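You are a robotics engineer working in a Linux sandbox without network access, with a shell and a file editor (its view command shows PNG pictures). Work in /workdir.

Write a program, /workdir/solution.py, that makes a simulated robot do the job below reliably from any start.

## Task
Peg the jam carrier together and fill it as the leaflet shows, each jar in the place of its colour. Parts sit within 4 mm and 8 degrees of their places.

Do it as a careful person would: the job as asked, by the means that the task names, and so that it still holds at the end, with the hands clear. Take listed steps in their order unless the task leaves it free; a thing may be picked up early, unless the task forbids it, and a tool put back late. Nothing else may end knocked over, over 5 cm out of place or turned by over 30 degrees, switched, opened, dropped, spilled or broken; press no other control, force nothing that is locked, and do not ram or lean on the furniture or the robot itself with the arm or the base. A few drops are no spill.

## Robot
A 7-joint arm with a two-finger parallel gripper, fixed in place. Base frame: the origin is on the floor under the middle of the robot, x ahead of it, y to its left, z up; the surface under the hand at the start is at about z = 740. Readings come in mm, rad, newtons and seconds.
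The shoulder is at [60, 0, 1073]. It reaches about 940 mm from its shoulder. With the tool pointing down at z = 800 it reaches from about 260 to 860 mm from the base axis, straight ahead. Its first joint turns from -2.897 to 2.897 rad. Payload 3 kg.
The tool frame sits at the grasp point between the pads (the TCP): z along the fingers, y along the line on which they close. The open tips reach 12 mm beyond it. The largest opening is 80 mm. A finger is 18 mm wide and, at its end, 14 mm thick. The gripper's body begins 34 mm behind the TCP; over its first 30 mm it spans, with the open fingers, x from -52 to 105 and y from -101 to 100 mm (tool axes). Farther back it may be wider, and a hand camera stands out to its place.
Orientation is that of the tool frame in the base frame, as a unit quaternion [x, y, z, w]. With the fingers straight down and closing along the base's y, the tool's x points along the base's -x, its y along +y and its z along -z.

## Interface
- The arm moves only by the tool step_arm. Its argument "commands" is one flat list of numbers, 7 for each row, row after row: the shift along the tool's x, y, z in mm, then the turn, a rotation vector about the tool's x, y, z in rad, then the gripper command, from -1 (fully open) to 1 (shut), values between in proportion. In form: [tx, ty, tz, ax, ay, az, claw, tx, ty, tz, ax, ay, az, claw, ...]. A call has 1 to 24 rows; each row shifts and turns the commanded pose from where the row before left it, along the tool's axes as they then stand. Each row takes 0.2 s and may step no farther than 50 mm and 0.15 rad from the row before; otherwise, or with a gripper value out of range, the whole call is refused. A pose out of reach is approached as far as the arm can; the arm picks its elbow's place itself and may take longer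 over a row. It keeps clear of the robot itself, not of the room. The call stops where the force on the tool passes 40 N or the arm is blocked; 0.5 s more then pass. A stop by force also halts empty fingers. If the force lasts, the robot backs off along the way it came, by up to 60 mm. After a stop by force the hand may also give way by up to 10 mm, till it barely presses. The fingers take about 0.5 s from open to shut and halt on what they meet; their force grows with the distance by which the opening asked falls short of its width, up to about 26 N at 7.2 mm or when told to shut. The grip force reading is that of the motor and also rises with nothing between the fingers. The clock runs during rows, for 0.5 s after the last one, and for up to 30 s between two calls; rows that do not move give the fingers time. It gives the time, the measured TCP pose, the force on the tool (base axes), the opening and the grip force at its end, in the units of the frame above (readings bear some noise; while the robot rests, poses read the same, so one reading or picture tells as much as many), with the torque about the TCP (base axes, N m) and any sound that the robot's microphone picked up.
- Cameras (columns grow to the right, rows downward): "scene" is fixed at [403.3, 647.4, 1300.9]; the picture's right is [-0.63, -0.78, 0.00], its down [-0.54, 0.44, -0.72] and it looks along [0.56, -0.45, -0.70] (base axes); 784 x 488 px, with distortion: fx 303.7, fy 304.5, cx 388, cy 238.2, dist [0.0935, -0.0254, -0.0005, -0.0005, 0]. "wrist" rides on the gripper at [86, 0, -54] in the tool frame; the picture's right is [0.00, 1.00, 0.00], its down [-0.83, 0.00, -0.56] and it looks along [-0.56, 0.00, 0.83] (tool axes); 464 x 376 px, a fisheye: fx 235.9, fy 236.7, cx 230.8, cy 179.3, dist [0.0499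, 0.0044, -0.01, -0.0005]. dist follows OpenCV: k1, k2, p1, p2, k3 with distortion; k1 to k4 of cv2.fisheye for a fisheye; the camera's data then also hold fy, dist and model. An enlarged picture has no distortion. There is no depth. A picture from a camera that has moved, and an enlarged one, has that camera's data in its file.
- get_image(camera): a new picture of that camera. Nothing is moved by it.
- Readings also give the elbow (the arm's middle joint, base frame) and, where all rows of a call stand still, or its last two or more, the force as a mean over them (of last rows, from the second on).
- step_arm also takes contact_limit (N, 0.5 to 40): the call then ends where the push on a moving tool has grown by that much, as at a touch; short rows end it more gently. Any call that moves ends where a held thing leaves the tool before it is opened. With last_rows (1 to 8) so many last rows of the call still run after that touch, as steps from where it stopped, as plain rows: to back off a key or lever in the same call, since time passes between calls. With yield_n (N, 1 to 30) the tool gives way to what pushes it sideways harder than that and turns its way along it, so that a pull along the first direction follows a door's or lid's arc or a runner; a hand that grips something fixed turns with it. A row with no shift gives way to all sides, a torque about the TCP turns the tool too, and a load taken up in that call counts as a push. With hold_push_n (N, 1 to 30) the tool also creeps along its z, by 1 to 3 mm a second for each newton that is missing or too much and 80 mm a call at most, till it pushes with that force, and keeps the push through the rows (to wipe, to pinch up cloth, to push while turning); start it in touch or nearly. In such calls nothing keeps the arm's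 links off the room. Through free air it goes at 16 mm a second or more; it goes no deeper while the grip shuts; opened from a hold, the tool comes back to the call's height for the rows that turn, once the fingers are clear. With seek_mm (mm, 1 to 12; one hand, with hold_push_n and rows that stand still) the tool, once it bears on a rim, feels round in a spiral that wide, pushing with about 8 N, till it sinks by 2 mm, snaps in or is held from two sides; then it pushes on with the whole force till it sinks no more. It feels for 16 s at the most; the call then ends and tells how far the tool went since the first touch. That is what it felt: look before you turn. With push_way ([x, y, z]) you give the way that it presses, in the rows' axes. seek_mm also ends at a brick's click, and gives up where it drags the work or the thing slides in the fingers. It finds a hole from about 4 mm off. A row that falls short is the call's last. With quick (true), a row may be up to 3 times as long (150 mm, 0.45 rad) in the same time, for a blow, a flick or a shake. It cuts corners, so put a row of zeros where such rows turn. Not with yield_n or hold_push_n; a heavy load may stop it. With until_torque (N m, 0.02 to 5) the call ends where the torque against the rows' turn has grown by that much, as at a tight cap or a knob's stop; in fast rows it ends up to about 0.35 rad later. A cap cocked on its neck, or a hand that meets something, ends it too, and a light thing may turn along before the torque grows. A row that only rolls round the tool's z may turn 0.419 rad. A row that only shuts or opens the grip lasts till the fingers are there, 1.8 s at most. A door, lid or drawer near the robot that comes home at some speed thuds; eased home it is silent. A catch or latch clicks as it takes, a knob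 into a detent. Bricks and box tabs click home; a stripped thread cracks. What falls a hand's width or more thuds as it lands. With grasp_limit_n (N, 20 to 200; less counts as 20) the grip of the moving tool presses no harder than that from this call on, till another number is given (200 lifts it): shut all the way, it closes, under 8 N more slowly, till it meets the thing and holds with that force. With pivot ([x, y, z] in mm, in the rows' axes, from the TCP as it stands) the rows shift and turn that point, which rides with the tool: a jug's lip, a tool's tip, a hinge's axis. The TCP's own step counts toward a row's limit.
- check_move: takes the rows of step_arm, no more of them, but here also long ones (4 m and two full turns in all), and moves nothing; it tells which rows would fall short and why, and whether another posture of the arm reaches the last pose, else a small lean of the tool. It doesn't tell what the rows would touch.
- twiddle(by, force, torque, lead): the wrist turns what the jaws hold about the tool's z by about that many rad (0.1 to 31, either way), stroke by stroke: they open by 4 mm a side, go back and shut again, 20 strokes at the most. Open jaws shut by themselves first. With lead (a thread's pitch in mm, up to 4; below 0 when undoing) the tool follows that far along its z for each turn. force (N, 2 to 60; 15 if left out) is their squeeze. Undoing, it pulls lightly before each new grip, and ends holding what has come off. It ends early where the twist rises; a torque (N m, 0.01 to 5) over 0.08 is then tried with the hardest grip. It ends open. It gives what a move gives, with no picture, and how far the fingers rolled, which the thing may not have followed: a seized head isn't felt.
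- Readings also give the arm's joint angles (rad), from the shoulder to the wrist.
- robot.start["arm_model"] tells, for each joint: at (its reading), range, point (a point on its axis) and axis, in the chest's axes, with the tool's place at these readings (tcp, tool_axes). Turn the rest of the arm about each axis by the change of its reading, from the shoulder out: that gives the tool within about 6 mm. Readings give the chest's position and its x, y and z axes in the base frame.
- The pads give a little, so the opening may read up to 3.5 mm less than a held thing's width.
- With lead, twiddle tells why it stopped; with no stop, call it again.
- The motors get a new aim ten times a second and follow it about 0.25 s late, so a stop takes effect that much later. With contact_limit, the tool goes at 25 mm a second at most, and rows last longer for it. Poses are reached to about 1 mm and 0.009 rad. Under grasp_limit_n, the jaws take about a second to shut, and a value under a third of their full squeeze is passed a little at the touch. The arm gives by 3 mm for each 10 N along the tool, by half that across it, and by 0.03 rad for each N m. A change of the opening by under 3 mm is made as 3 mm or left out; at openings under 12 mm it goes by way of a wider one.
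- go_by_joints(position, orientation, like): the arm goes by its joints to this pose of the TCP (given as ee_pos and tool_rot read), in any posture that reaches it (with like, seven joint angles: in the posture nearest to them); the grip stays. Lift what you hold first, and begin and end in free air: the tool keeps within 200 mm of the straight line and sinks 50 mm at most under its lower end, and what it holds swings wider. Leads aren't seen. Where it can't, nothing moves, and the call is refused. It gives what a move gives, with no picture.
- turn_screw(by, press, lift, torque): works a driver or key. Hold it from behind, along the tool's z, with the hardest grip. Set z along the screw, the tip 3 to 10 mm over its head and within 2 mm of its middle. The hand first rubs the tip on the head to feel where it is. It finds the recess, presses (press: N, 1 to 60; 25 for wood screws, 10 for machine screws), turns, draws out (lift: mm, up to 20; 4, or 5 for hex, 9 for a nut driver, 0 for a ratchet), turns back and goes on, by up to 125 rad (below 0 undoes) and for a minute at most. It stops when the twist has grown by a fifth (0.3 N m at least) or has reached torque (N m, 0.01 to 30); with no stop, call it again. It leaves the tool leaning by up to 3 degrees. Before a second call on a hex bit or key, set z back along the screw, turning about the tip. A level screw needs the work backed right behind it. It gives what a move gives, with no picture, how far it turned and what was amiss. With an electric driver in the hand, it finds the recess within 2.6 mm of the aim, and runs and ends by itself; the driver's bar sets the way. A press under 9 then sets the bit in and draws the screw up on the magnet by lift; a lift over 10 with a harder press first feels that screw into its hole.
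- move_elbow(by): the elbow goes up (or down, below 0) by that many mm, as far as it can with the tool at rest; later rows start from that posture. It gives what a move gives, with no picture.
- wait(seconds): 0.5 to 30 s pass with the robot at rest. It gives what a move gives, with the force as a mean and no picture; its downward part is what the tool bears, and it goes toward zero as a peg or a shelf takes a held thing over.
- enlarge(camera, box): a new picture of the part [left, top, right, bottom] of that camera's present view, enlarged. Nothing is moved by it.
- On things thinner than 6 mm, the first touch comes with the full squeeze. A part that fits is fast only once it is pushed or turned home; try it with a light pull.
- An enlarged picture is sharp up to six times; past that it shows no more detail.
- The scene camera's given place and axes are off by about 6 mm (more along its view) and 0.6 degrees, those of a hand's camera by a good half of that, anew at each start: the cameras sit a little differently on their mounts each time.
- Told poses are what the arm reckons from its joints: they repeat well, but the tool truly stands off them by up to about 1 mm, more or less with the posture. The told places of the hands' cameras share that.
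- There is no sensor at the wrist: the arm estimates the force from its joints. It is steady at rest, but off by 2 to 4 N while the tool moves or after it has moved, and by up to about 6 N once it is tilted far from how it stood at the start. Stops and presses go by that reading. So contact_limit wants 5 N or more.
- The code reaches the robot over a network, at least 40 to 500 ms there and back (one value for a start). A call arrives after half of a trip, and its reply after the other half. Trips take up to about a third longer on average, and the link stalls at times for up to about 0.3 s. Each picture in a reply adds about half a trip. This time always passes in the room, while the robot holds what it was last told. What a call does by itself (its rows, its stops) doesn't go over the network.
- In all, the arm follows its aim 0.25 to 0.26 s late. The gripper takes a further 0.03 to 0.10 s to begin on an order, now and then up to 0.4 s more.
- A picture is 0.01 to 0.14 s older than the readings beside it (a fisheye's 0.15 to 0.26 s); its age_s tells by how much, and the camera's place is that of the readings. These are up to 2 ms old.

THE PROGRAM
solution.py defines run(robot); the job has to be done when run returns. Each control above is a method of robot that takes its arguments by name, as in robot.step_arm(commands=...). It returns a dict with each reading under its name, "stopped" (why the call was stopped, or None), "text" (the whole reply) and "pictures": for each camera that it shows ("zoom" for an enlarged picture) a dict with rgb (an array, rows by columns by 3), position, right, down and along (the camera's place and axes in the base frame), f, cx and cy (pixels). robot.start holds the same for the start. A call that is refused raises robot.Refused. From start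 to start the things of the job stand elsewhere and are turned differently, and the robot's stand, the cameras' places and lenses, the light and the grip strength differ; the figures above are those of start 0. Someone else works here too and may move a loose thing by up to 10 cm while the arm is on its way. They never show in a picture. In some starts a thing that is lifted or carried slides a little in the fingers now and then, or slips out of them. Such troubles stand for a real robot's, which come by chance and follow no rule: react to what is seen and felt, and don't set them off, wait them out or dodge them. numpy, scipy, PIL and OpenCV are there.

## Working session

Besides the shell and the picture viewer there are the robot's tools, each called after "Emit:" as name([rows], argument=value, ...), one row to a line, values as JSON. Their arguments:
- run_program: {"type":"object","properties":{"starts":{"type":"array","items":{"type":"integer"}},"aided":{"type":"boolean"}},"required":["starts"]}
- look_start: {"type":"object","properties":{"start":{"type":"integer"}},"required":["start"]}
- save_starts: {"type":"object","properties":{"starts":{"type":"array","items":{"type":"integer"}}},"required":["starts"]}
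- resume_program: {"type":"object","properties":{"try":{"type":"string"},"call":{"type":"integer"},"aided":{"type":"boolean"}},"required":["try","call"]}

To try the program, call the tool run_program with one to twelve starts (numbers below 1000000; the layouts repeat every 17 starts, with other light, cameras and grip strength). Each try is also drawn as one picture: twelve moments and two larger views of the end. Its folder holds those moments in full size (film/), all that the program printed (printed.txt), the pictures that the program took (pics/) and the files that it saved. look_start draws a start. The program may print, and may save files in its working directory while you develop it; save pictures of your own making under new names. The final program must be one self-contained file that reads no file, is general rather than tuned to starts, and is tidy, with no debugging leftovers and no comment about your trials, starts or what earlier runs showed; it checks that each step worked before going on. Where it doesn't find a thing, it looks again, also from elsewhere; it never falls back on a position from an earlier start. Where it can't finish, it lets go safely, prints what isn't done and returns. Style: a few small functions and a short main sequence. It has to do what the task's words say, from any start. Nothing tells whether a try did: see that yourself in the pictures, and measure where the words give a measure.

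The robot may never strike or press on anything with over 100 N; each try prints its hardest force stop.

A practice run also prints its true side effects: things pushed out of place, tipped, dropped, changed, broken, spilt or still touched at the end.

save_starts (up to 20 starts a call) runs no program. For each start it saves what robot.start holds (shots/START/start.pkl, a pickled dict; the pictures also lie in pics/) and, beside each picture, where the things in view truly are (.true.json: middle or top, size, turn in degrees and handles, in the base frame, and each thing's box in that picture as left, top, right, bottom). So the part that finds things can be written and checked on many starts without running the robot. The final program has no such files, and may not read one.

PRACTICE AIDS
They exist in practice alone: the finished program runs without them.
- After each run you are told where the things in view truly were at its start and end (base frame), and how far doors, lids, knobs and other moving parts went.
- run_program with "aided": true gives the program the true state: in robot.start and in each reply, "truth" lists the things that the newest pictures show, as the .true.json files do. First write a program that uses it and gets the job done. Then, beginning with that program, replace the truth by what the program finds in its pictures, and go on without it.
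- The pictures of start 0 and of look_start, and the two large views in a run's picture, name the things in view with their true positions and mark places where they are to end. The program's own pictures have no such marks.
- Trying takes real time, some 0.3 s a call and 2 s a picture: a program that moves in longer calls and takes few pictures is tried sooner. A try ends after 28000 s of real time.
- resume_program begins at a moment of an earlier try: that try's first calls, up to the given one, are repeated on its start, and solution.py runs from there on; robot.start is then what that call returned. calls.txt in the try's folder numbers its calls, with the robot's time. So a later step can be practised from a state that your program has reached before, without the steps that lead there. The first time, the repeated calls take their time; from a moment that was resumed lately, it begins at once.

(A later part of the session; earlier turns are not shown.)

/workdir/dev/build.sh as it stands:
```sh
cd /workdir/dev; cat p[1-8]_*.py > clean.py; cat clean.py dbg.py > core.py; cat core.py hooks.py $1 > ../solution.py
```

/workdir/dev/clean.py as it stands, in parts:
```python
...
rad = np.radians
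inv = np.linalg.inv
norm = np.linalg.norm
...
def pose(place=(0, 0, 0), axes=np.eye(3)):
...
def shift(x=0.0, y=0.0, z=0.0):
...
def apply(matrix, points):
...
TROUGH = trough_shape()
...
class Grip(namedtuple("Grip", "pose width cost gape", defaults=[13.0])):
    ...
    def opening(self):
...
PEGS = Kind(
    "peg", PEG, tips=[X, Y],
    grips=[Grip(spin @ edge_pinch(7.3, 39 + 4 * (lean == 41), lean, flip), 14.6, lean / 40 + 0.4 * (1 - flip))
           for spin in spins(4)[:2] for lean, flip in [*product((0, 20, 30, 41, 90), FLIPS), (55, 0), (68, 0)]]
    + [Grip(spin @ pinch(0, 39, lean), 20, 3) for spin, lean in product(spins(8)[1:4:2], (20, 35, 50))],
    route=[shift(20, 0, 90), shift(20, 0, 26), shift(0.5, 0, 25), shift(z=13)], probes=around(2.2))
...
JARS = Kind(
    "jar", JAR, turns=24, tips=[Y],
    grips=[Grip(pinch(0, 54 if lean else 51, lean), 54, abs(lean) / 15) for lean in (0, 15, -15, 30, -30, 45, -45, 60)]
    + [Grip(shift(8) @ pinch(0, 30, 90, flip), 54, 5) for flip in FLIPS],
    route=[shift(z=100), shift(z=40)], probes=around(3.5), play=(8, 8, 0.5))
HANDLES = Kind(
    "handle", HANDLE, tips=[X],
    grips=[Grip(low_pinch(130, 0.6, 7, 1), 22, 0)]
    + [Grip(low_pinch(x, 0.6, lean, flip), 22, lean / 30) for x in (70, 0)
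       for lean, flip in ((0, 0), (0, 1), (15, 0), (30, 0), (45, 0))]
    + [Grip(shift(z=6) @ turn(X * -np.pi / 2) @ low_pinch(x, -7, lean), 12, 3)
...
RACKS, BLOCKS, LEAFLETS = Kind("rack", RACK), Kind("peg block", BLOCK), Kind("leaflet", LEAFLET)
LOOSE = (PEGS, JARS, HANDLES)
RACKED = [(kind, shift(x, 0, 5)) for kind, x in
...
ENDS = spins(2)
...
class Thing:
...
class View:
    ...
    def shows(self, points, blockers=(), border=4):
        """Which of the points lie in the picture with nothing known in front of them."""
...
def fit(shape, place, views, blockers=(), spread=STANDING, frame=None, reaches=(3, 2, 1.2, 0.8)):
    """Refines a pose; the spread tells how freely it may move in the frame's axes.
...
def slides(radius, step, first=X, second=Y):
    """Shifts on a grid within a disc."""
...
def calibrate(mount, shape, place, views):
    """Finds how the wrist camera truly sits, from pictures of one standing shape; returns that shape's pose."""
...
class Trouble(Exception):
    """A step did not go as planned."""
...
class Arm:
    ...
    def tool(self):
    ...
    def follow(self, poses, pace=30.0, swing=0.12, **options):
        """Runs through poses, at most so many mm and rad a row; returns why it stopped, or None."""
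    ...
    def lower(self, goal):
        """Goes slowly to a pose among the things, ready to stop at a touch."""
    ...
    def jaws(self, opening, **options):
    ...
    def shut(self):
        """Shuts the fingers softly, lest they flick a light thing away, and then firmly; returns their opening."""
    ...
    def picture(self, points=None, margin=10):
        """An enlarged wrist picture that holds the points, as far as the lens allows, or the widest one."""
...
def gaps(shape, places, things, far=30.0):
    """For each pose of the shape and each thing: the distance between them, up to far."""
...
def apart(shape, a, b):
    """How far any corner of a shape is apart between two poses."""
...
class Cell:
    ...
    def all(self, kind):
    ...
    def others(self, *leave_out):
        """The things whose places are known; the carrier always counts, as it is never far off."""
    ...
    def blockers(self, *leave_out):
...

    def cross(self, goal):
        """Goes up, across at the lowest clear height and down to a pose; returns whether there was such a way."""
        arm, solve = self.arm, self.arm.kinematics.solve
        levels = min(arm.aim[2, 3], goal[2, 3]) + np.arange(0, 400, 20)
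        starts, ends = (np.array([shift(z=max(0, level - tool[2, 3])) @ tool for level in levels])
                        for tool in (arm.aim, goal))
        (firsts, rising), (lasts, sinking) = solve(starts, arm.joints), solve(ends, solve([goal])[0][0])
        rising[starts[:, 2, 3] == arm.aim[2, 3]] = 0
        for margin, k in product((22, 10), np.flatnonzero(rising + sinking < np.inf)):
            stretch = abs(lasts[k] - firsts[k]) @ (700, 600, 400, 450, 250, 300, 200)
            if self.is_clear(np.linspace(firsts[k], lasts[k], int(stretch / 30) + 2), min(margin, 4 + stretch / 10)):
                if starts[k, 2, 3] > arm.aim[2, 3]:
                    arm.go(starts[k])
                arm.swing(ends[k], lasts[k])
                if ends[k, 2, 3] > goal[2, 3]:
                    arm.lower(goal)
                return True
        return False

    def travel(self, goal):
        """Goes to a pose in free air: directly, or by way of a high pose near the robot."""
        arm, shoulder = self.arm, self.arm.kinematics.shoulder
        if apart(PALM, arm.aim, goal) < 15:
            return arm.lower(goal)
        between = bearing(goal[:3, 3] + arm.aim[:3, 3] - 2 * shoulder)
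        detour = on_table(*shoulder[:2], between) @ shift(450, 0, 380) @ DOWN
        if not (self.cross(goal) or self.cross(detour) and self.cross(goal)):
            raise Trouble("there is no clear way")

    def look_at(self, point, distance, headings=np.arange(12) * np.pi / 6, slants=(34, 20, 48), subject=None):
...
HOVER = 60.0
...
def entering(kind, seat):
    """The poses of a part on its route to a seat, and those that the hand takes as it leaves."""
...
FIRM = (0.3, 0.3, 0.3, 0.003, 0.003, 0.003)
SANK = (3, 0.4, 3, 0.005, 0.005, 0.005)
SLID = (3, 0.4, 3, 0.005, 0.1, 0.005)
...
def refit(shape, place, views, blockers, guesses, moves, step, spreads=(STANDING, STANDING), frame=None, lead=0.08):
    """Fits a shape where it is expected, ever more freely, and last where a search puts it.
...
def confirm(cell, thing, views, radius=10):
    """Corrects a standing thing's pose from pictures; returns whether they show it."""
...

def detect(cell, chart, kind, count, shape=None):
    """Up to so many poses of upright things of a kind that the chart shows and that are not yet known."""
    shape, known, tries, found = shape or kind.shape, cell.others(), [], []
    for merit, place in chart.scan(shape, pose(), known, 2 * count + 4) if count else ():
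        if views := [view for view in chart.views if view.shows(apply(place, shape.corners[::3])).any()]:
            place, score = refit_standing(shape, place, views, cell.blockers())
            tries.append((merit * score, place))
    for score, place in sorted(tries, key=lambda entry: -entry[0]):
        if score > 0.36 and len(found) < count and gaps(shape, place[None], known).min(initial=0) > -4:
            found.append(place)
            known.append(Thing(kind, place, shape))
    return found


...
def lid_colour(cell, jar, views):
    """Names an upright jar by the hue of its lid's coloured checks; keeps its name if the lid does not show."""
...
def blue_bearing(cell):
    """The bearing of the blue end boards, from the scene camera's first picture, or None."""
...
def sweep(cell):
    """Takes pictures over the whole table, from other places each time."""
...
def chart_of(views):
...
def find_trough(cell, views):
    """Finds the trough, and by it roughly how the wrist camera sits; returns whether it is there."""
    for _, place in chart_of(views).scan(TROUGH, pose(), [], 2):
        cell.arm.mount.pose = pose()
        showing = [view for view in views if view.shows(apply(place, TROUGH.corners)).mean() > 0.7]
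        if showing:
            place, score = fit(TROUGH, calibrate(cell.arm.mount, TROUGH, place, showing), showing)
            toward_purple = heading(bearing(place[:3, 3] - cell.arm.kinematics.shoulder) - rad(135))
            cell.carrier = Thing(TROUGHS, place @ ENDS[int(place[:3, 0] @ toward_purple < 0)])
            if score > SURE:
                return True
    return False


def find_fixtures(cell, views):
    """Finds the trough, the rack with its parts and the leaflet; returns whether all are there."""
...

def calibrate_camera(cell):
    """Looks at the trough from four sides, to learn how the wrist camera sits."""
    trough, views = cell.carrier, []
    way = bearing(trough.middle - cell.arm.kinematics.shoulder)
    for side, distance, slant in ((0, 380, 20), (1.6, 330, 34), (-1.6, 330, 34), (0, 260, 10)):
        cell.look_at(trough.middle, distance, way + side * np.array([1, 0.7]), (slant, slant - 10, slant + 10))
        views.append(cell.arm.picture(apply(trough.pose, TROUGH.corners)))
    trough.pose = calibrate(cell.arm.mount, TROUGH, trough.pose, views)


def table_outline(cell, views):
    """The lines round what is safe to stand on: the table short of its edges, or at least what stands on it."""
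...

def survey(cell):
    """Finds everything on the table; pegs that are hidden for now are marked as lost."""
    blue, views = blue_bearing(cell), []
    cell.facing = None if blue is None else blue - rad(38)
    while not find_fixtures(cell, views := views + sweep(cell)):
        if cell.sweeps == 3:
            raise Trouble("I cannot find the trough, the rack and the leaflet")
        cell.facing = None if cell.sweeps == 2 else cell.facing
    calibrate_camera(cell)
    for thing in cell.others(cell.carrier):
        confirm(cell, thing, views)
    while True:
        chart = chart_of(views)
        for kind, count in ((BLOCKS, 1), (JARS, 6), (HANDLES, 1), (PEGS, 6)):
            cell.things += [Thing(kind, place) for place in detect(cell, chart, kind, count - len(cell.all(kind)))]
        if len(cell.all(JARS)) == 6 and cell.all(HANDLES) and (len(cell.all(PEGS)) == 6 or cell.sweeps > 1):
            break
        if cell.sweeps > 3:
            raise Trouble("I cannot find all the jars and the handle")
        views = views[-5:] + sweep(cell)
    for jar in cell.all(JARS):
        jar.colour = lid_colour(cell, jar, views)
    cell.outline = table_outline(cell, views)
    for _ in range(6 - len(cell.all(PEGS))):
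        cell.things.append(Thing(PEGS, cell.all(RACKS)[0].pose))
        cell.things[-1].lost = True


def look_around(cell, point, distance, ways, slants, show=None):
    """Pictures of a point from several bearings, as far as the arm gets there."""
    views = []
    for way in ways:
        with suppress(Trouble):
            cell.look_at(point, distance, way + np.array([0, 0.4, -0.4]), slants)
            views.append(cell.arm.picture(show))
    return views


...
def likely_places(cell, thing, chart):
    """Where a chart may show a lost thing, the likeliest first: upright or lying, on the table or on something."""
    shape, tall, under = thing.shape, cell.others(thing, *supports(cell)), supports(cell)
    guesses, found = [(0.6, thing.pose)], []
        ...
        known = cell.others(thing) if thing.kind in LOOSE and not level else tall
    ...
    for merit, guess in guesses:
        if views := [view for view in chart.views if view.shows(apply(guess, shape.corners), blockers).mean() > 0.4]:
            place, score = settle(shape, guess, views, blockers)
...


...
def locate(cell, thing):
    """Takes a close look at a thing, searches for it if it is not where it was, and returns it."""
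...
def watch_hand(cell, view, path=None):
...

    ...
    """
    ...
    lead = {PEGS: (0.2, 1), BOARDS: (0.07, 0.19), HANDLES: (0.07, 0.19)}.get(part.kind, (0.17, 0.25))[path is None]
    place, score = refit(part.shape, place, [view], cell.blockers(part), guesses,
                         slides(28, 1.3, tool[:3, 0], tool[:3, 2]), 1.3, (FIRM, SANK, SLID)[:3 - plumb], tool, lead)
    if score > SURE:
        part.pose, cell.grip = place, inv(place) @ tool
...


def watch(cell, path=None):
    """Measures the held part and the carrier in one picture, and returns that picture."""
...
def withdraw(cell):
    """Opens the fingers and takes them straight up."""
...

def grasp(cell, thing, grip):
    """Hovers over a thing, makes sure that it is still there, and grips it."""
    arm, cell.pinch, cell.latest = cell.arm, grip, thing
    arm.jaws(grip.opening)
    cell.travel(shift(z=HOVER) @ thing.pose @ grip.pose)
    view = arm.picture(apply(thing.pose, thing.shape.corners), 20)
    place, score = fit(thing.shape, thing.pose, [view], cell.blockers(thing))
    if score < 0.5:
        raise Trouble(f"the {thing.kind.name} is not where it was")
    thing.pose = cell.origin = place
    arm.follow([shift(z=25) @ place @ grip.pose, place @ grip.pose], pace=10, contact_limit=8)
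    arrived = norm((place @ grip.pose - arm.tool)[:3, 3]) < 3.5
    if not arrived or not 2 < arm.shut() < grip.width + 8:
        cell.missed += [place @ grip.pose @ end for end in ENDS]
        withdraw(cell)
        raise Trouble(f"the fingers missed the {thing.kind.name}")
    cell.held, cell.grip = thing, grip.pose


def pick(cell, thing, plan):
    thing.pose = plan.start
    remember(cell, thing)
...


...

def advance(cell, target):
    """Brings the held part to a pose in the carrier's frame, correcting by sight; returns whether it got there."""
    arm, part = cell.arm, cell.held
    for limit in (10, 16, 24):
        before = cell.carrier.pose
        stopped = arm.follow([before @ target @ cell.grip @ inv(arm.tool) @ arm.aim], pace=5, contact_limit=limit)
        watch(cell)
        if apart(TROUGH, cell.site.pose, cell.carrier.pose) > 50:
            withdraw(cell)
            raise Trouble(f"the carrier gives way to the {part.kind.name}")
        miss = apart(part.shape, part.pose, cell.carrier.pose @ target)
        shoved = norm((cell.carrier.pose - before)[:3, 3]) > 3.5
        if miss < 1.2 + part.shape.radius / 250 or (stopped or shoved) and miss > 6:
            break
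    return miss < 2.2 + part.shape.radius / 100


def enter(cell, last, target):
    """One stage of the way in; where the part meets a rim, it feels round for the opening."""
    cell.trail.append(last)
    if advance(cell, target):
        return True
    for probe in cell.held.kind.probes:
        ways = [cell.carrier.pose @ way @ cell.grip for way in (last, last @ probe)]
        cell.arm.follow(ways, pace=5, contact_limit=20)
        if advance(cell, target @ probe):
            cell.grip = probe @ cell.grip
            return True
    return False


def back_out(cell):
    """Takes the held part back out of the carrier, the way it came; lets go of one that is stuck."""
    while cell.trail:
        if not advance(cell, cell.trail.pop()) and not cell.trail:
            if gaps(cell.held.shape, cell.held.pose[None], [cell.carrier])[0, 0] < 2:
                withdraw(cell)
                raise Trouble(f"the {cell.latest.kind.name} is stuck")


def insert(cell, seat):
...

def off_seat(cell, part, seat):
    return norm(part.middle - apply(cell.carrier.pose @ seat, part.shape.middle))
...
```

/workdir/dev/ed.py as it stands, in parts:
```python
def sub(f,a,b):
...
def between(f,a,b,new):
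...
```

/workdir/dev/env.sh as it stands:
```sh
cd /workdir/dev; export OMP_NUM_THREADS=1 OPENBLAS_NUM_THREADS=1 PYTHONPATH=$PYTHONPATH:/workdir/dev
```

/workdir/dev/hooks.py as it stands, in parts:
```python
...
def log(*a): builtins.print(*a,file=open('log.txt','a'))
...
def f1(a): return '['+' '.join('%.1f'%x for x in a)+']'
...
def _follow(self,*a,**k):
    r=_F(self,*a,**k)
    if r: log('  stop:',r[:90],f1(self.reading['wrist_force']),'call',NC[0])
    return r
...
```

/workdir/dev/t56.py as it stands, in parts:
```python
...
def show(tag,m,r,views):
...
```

```bash
cd /workdir/dev; . ./env.sh; cat > /tmp/e.py <<'E'
from ed import *
f='p7_look.py'
sub(f,'''def calibrate_camera(cell):
    """Looks at the trough from four sides, to learn how the wrist camera sits."""
    trough, views = cell.carrier, []
''','''def calibrate_camera(cell, earlier):
    """Looks at the trough from four sides, to learn how the wrist camera sits; off-centre pictures tell its roll."""
    trough = cell.carrier
    views = showing(earlier, TROUGH, trough.pose)
''')
sub(f,'''        showing = [view for view in views if view.shows(apply(place, TROUGH.corners)).mean() > 0.7]
        if showing:
            place, score = fit(TROUGH, calibrate(cell.arm.mount, TROUGH, place, showing), showing)
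''','''        if good := showing(views, TROUGH, place):
            place, score = fit(TROUGH, calibrate(cell.arm.mount, TROUGH, place, good), good)
''')
sub(f,'''def detect(cell, chart''','''def showing(views, shape, place, share=0.7, blockers=()):
    """The pictures in which more than that share of a shape's corners show."""
    return [view for view in views if view.shows(apply(place, shape.corners), blockers).mean() > share]


def detect(cell, chart''')
sub(f,'''        if views := [view for view in chart.views if view.shows(apply(place, shape.corners[::3])).any()]:''','''        if views := showing(chart.views, shape, place, 0):''')
sub(f,'''        if views := [view for view in chart.views if view.shows(apply(guess, shape.corners), blockers).mean() > 0.4]:''','''        if views := showing(chart.views, shape, guess, 0.4, blockers):''')
between(f,'def survey(cell):','def look_around(','''def survey(cell):
    """Finds everything on the table; loose things that do not show for now are marked as lost."""
    blue, views = blue_bearing(cell), []
    cell.facing = None if blue is None else blue - rad(38)
    while not find_fixtures(cell, views := views + sweep(cell)):
        if cell.sweeps == 3:
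            raise Trouble("I cannot find the trough, the rack and the leaflet")
        cell.facing = None if cell.sweeps == 2 else cell.facing
    calibrate_camera(cell, views)
    for thing in cell.others(cell.carrier):
        confirm(cell, thing, views)
    while True:
        chart = chart_of(views)
        for kind, count in {BLOCKS: 1, **LOOSE}.items():
            cell.things += [Thing(kind, place) for place in detect(cell, chart, kind, count - len(cell.all(kind)))]
        missing = [kind for kind, count in LOOSE.items() for _ in range(count - len(cell.all(kind)))]
        if not missing or cell.sweeps > (1 if set(missing) == {PEGS} else 2):
            break
        views = views[-5:] + sweep(cell)
    for jar in cell.all(JARS):
        jar.colour = lid_colour(cell, jar, views)
    cell.outline = table_outline(cell, views)
    for kind in missing:
        cell.things.append(Thing(kind, cell.all(RACKS)[0].pose))
        cell.things[-1].lost = True
        if kind is not PEGS:
            with suppress(Trouble):
                locate(cell, cell.things[-1])


''')
sub(f,'''    place, score = refit(part.shape, place, [view], cell.blockers(part), guesses,
                         slides(28, 1.3, tool[:3, 0], tool[:3, 2]), 1.3, (FIRM, SANK, SLID)[:3 - plumb], tool, lead)
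''','''    spreads = (FIRM, SANK) if plumb else (FIRM, SLID) if part.kind is HANDLES else (FIRM, SANK, SLID)
    place, score = refit(part.shape, place, [view], cell.blockers(part), guesses,
                         slides(28, 1.3, tool[:3, 0], tool[:3, 2]), 1.3, spreads, tool, lead)
''')
sub('p1_geom.py','LOOSE = (PEGS, JARS, HANDLES)','LOOSE = {JARS: 6, HANDLES: 1, PEGS: 6}')
f='p4_cell.py'
sub(f,'def cross(self, goal):','def cross(self, goal, margins):')
sub(f,'product((22, 10), np.flatnonzero','product(margins, np.flatnonzero')
sub(f,'''"""Goes to a pose in free air: directly, or by way of a high pose near the robot."""''','''"""Goes to a pose in free air: directly, or by way of a high pose near the robot; narrowly if it must."""''')
sub(f,'''        if not (self.cross(goal) or self.cross(detour) and self.cross(goal)):
            raise Trouble("there is no clear way")
''','''        if not any(self.cross(goal, margins) or self.cross(detour, margins) and self.cross(goal, margins)
                   for margins in ((22, 10), (5, 1))):
            raise Trouble("there is no clear way")
''')
f='p8_main.py'
between(f,'def grasp(cell','def pick(','''def grasp(cell, thing, grip):
    """Hovers over a thing, makes sure that it is still there, and grips it; a grip that fails is shunned next time."""
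    arm, cell.pinch, cell.latest = cell.arm, grip, thing
    cell.missed += [thing.pose @ grip.pose @ end for end in ENDS]
    arm.jaws(grip.opening)
    cell.travel(shift(z=HOVER) @ thing.pose @ grip.pose)
    view = arm.picture(apply(thing.pose, thing.shape.corners), 20)
    place, score = fit(thing.shape, thing.pose, [view], cell.blockers(thing))
    if score < 0.5:
        raise Trouble(f"the {thing.kind.name} is not where it was")
    thing.pose = cell.origin = place
    arm.follow([shift(z=25) @ place @ grip.pose, place @ grip.pose], pace=3.5, contact_limit=8)
    arrived = norm((place @ grip.pose - arm.tool)[:3, 3]) < 3.5
    if not arrived or not 2 < arm.shut() < grip.width + 8:
        withdraw(cell)
        raise Trouble(f"the fingers missed the {thing.kind.name}")
    del cell.missed[-len(ENDS):]
    cell.held, cell.grip = thing, grip.pose


''')
between(f,'def advance(cell','def off_seat(','''def advance(cell, target):
    """Brings the held part to a pose in the carrier's frame, correcting by sight; returns whether it got there."""
    arm, part = cell.arm, cell.held
    for limit, pace in ((10, 5), (16, 3), (24, 2)):
        before = cell.carrier.pose
        stopped = arm.follow([before @ target @ cell.grip @ inv(arm.tool) @ arm.aim], pace, contact_limit=limit)
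        watch(cell)
        miss = apart(part.shape, part.pose, cell.carrier.pose @ target)
        shoved = norm((cell.carrier.pose - before)[:3, 3]) > 3.5
        if miss < 1.2 + part.shape.radius / 250 or (stopped or shoved) and miss > 6:
            break
    return miss < 2.2 + part.shape.radius / 100


def gives_way(cell):
    """Whether the carrier has been shoved or dragged too far off its site to go on."""
    return apart(TROUGH, cell.site.pose, cell.carrier.pose) > 45


def enter(cell, last, target):
    """One stage of the way in; where the part meets a rim, it feels round for the opening."""
    cell.trail.append(last)
    if advance(cell, target):
        return True
    for probe in cell.held.kind.probes:
        if gives_way(cell):
            break
        ways = [cell.carrier.pose @ way @ cell.grip for way in (last, last @ probe)]
        cell.arm.follow(ways, pace=5, contact_limit=20)
        if advance(cell, target @ probe):
            cell.grip = probe @ cell.grip
            return True
    return False


def back_out(cell):
    """Takes the held part back out of the carrier, the way it came; lets go of one that is stuck."""
    cell.site.pose = cell.carrier.pose if cell.trail else cell.site.pose
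    while cell.trail:
        if not advance(cell, cell.trail.pop()) and (gives_way(cell) or not cell.trail):
            if gaps(cell.held.shape, cell.held.pose[None], [cell.carrier])[0, 0] < 2:
                withdraw(cell)
                raise Trouble(f"the {cell.latest.kind.name} is stuck")


def insert(cell, seat):
    """Takes the held part along its route into a seat; where it sticks, backs out and aims afresh."""
    kind = cell.held.kind
    route = [seat @ way for way in kind.route]
    cell.travel(cell.carrier.pose @ route[0] @ cell.grip)
    for _ in range(2):
        watch(cell, entering(kind, cell.carrier.pose @ seat))
        cell.site.pose = cell.carrier.pose
        cell.arm.lower(cell.carrier.pose @ route[0] @ cell.grip)
        if all(enter(cell, *stage) for stage in zip(route, route[1:])):
            return
        if gives_way(cell):
            raise Trouble(f"the carrier gives way to the {kind.name}")
        back_out(cell)
    raise Trouble(f"the {kind.name} did not go in")


''')
sub('hooks.py','''    if r: log('  stop:',r[:90],f1(self.reading['wrist_force']),'call',NC[0])''','''    if r: log('  stop:',r[:90],f1(self.reading['wrist_force']),'call',NC[0],[f.name for f in traceback.extract_stack()][-5:-1] if 'passed' in r else '')''')
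E
python3 /tmp/e.py && sh build.sh && cp clean.py ../solution.py && python3 lint.py; grep -n "LOOSE" p*.py; cat ed.py; cat kin.py | head -70
```

```text
unused ['run']
long survey 27
edges {'eye'}
1856 lines 0
p1_geom.py:349:LOOSE = {JARS: 6, HANDLES: 1, PEGS: 6}
p6_plan.py:139:    loose = np.array([thing.kind in LOOSE for thing in things])
p7_look.py:186:        for kind, count in {BLOCKS: 1, **LOOSE}.items():
p7_look.py:188:        missing = [kind for kind, count in LOOSE.items() for _ in range(count - len(cell.all(kind)))]
p7_look.py:228:    solid = [other for other in cell.others(thing) if thing.kind in LOOSE or other.kind is not RACKS]
p7_look.py:237:        known = cell.others(thing) if thing.kind in LOOSE and not level else tall
p8_main.py:72:    return [thing for thing in cell.things if thing.kind in LOOSE and thing not in waiting]
def sub(f,a,b):
    s=open(f).read(); assert s.count(a)==1,(f,a,s.count(a)); open(f,'w').write(s.replace(a,b))
def between(f,a,b,new):
    s=open(f).read(); i=s.index(a); j=s.index(b,i) if b else len(s); open(f,'w').write(s[:i]+new+s[j:])
# kinematic mock: real planning and travel, no pictures
import core
from data import *
np.set_printoptions(precision=2,suppress=True,linewidth=150)
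K={k.name:k for k in (TROUGHS,BOARDS,JARS,HANDLES,RACKS,BLOCKS,LEAFLETS,SHORTS,LONGS,PEGS)}
def put(self,tool,joints=None):
    j=self.kinematics.solve([tool],self.joints)[0][0] if joints is None else joints; self.aim=tool
    self.reading={'ee_pos':tool[:3,3],'tool_rot':Rotation.from_matrix(tool[:3,:3]).as_quat(),'joint angles':j,'grip_width':self.opening or self.w}
Arm.w=14; Arm.follow=lambda self,poses,*a,**k:put(self,poses[-1]); Arm.swing=lambda self,g,j:put(self,g,j)
Arm.picture=lambda *a:None; Arm.overview=lambda *a:None
LOG=[]
def make(i):
    d=dataset(i); T=truth_things(d); cell=Cell(Fake(i)); L,cell.outline=pickle.load(open(f'surv{i}.pkl','rb'))
    for n,p,c,l in L:
        t=Thing(K[n],p); t.colour=c; t.lost=l; cell.things.append(t)
        if n=='peg' and not l and p[2,2]>.5: t.pose=min((u for u in T if u.kind is PEGS),key=lambda u:norm(u.middle-t.middle)).pose
    cell.carrier=cell.things[0]
    def refind(c,t): t.pose=max((u for u in T if u.kind is PEGS),key=lambda u:min(norm(u.middle[:2]-p[:2,3]) for n,p,_,l in L if not l)).pose; t.lost=False; return t
    core.refind=refind; return cell
core.confirm=lambda *a:True; core.lid_colour=lambda c,j,v:j.colour; core.fit=lambda s,p,*a:(p,1); core.watch_hand=lambda *a:1; core.watch=lambda *a:None
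def _grasp(c,t,g):
    c.arm.w=g.width; LOG.append('%s%d'%(t.kind.name[:2],[*(x is g for x in t.kind.grips),True].index(True))); _G(c,t,g)
_G=core.grasp; core.grasp=_grasp
def _put(c,p): LOG[-1]+='>'; _P(c,p)
_P=core.put_down; core.put_down=_put
def _ins(c,seat): c.travel(c.carrier.pose@seat@c.held.kind.route[0]@c.grip); c.arm.follow([c.carrier.pose@seat@c.grip])
core.insert=_ins; core.release=lambda c,s,g:withdraw(c)
def go(i,n=99):
    cell=make(i); t0=time.time(); LOG.clear()
    try:
        make_room(cell); s=cell.site.pose; v=s[:2,3]-cell.arm.kinematics.shoulder[:2]; LOG.append('| d%d a%d |'%(norm(v),np.degrees(wrap(bearing(s[:2,0])+np.pi/2-bearing(v)))))
        for s in leaflet_steps(jar_rows(cell))[:n]: install(cell,*s)
    except Trouble as t: LOG.append('FAIL '+str(t)); cell.tb=sys.exc_info()[2]
    print(i,*LOG,round(time.time()-t0),flush=True); return cell
if __name__=='__main__':
    for i in map(int,sys.argv[2:]): go(i,int(sys.argv[1]))
```

```bash
cd /workdir/dev; . ./env.sh; python3 sv.py 044_start63 043_start65 043_start59 2>&1 | cut -c1-400 | tail -30; python3 kin.py 4 7 12
```

```text
   peg [427.3 573.8] 0.82 0.78 30.0
   peg [362.1 612.5] 0.82 0.80 30.0
   peg [174.1 791.2] 0.82 0.80 9.89016865453537
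   peg [ 44.4 794.4] 0.81 0.66 27.910329052063076
   peg [216.  848.6] 0.80 0.67 30.0
   peg [434.8 311.6] 0.75 0.29 1.5930910842759385
   peg [378.6 253.7] 0.71 0.34 -0.41807985814720805
   peg [261.1 755. ] 0.67 0.15 4.193579547485941
   peg [211.4 404.8] 0.64 0.33 1.5191242469993522
   peg [272.4 461.5] 0.63 0.25 -1.6000009612406068
   peg [282.  722.7] 0.60 0.18 -1.8320329772946993
   peg [450.8  82.6] 0.52 0.61 -6.21629098606688
   peg [247.8 441.8] 0.52 0.25 1.0953892846508193
   peg [210.1 617.4] 0.52 0.39 -0.8900987683309043
   peg [210.2 620.6] 0.52 0.45 -3.8282333313259187
   peg [474.  146.2] 0.50 0.19 3.6232165614907643
044_start63 2 [('lea', 476, 737), ('peg', 218, 714), ('jarr', 591, 378), ('jarp', 621, 211), ('jaro', 738, 173), ('jaro', 675, 68), ('jarr', 443, 106), ('jarp', 500, 176), ('han', 231, 279), ('peg', 174, 791), ('peg', 362, 612), ('peg', 427, 573), ('peg', 215, 848), ('peg', 44, 794), ('peg', 7, 737)] [ 5.8  0.3 -1.2  0.1  0.  -0.2]
043_start65 1 [('lea', 776, 526), ('peg', 397, 609), ('jaro', 691, 141), ('jarp', 824, 72), ('jaro', 594, 377), ('jarp', 872, -19), ('jarr', 730, 289), ('jarr', 570, 40), ('han', 424, 177), ('peg', 313, 666), ('peg', 483, 660), ('peg', 420, 690), ('peg', 291, 287), ('peg', 555, 497), ('peg', 245, 673)] [ 1.7  4.  -6.  -0.3  0.4 -0. ]
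043_start59 1 [('lea', 713, 615), ('peg', 395, 607), ('jarp', 727, 160), ('jaro', 817, 236), ('jaro', 706, 22), ('jarr', 595, 72), ('jarp', 923, -5), ('jarr', 739, -84), ('han', 397, 166), ('peg', 464, 504), ('peg', 130, 676), ('peg', 593, 468), ('peg', 424, 361), ('peg', 499, 470), ('peg', 420, 461)] [ 0.3 -3.9  0.9  0.2 -0.3  0.5]
7 ha0> | d537 a1 | en0 en0 ja0> pe2 ja0> pe3 16
12 | d471 a-6 | en0 en0 pe4 pe3 5
```

```bash
cd /workdir/dev; . ./env.sh; mkdir -p old/v045; cp p[1-8]_*.py clean.py old/v045/; sh build.sh
```

```text
(no output)
```

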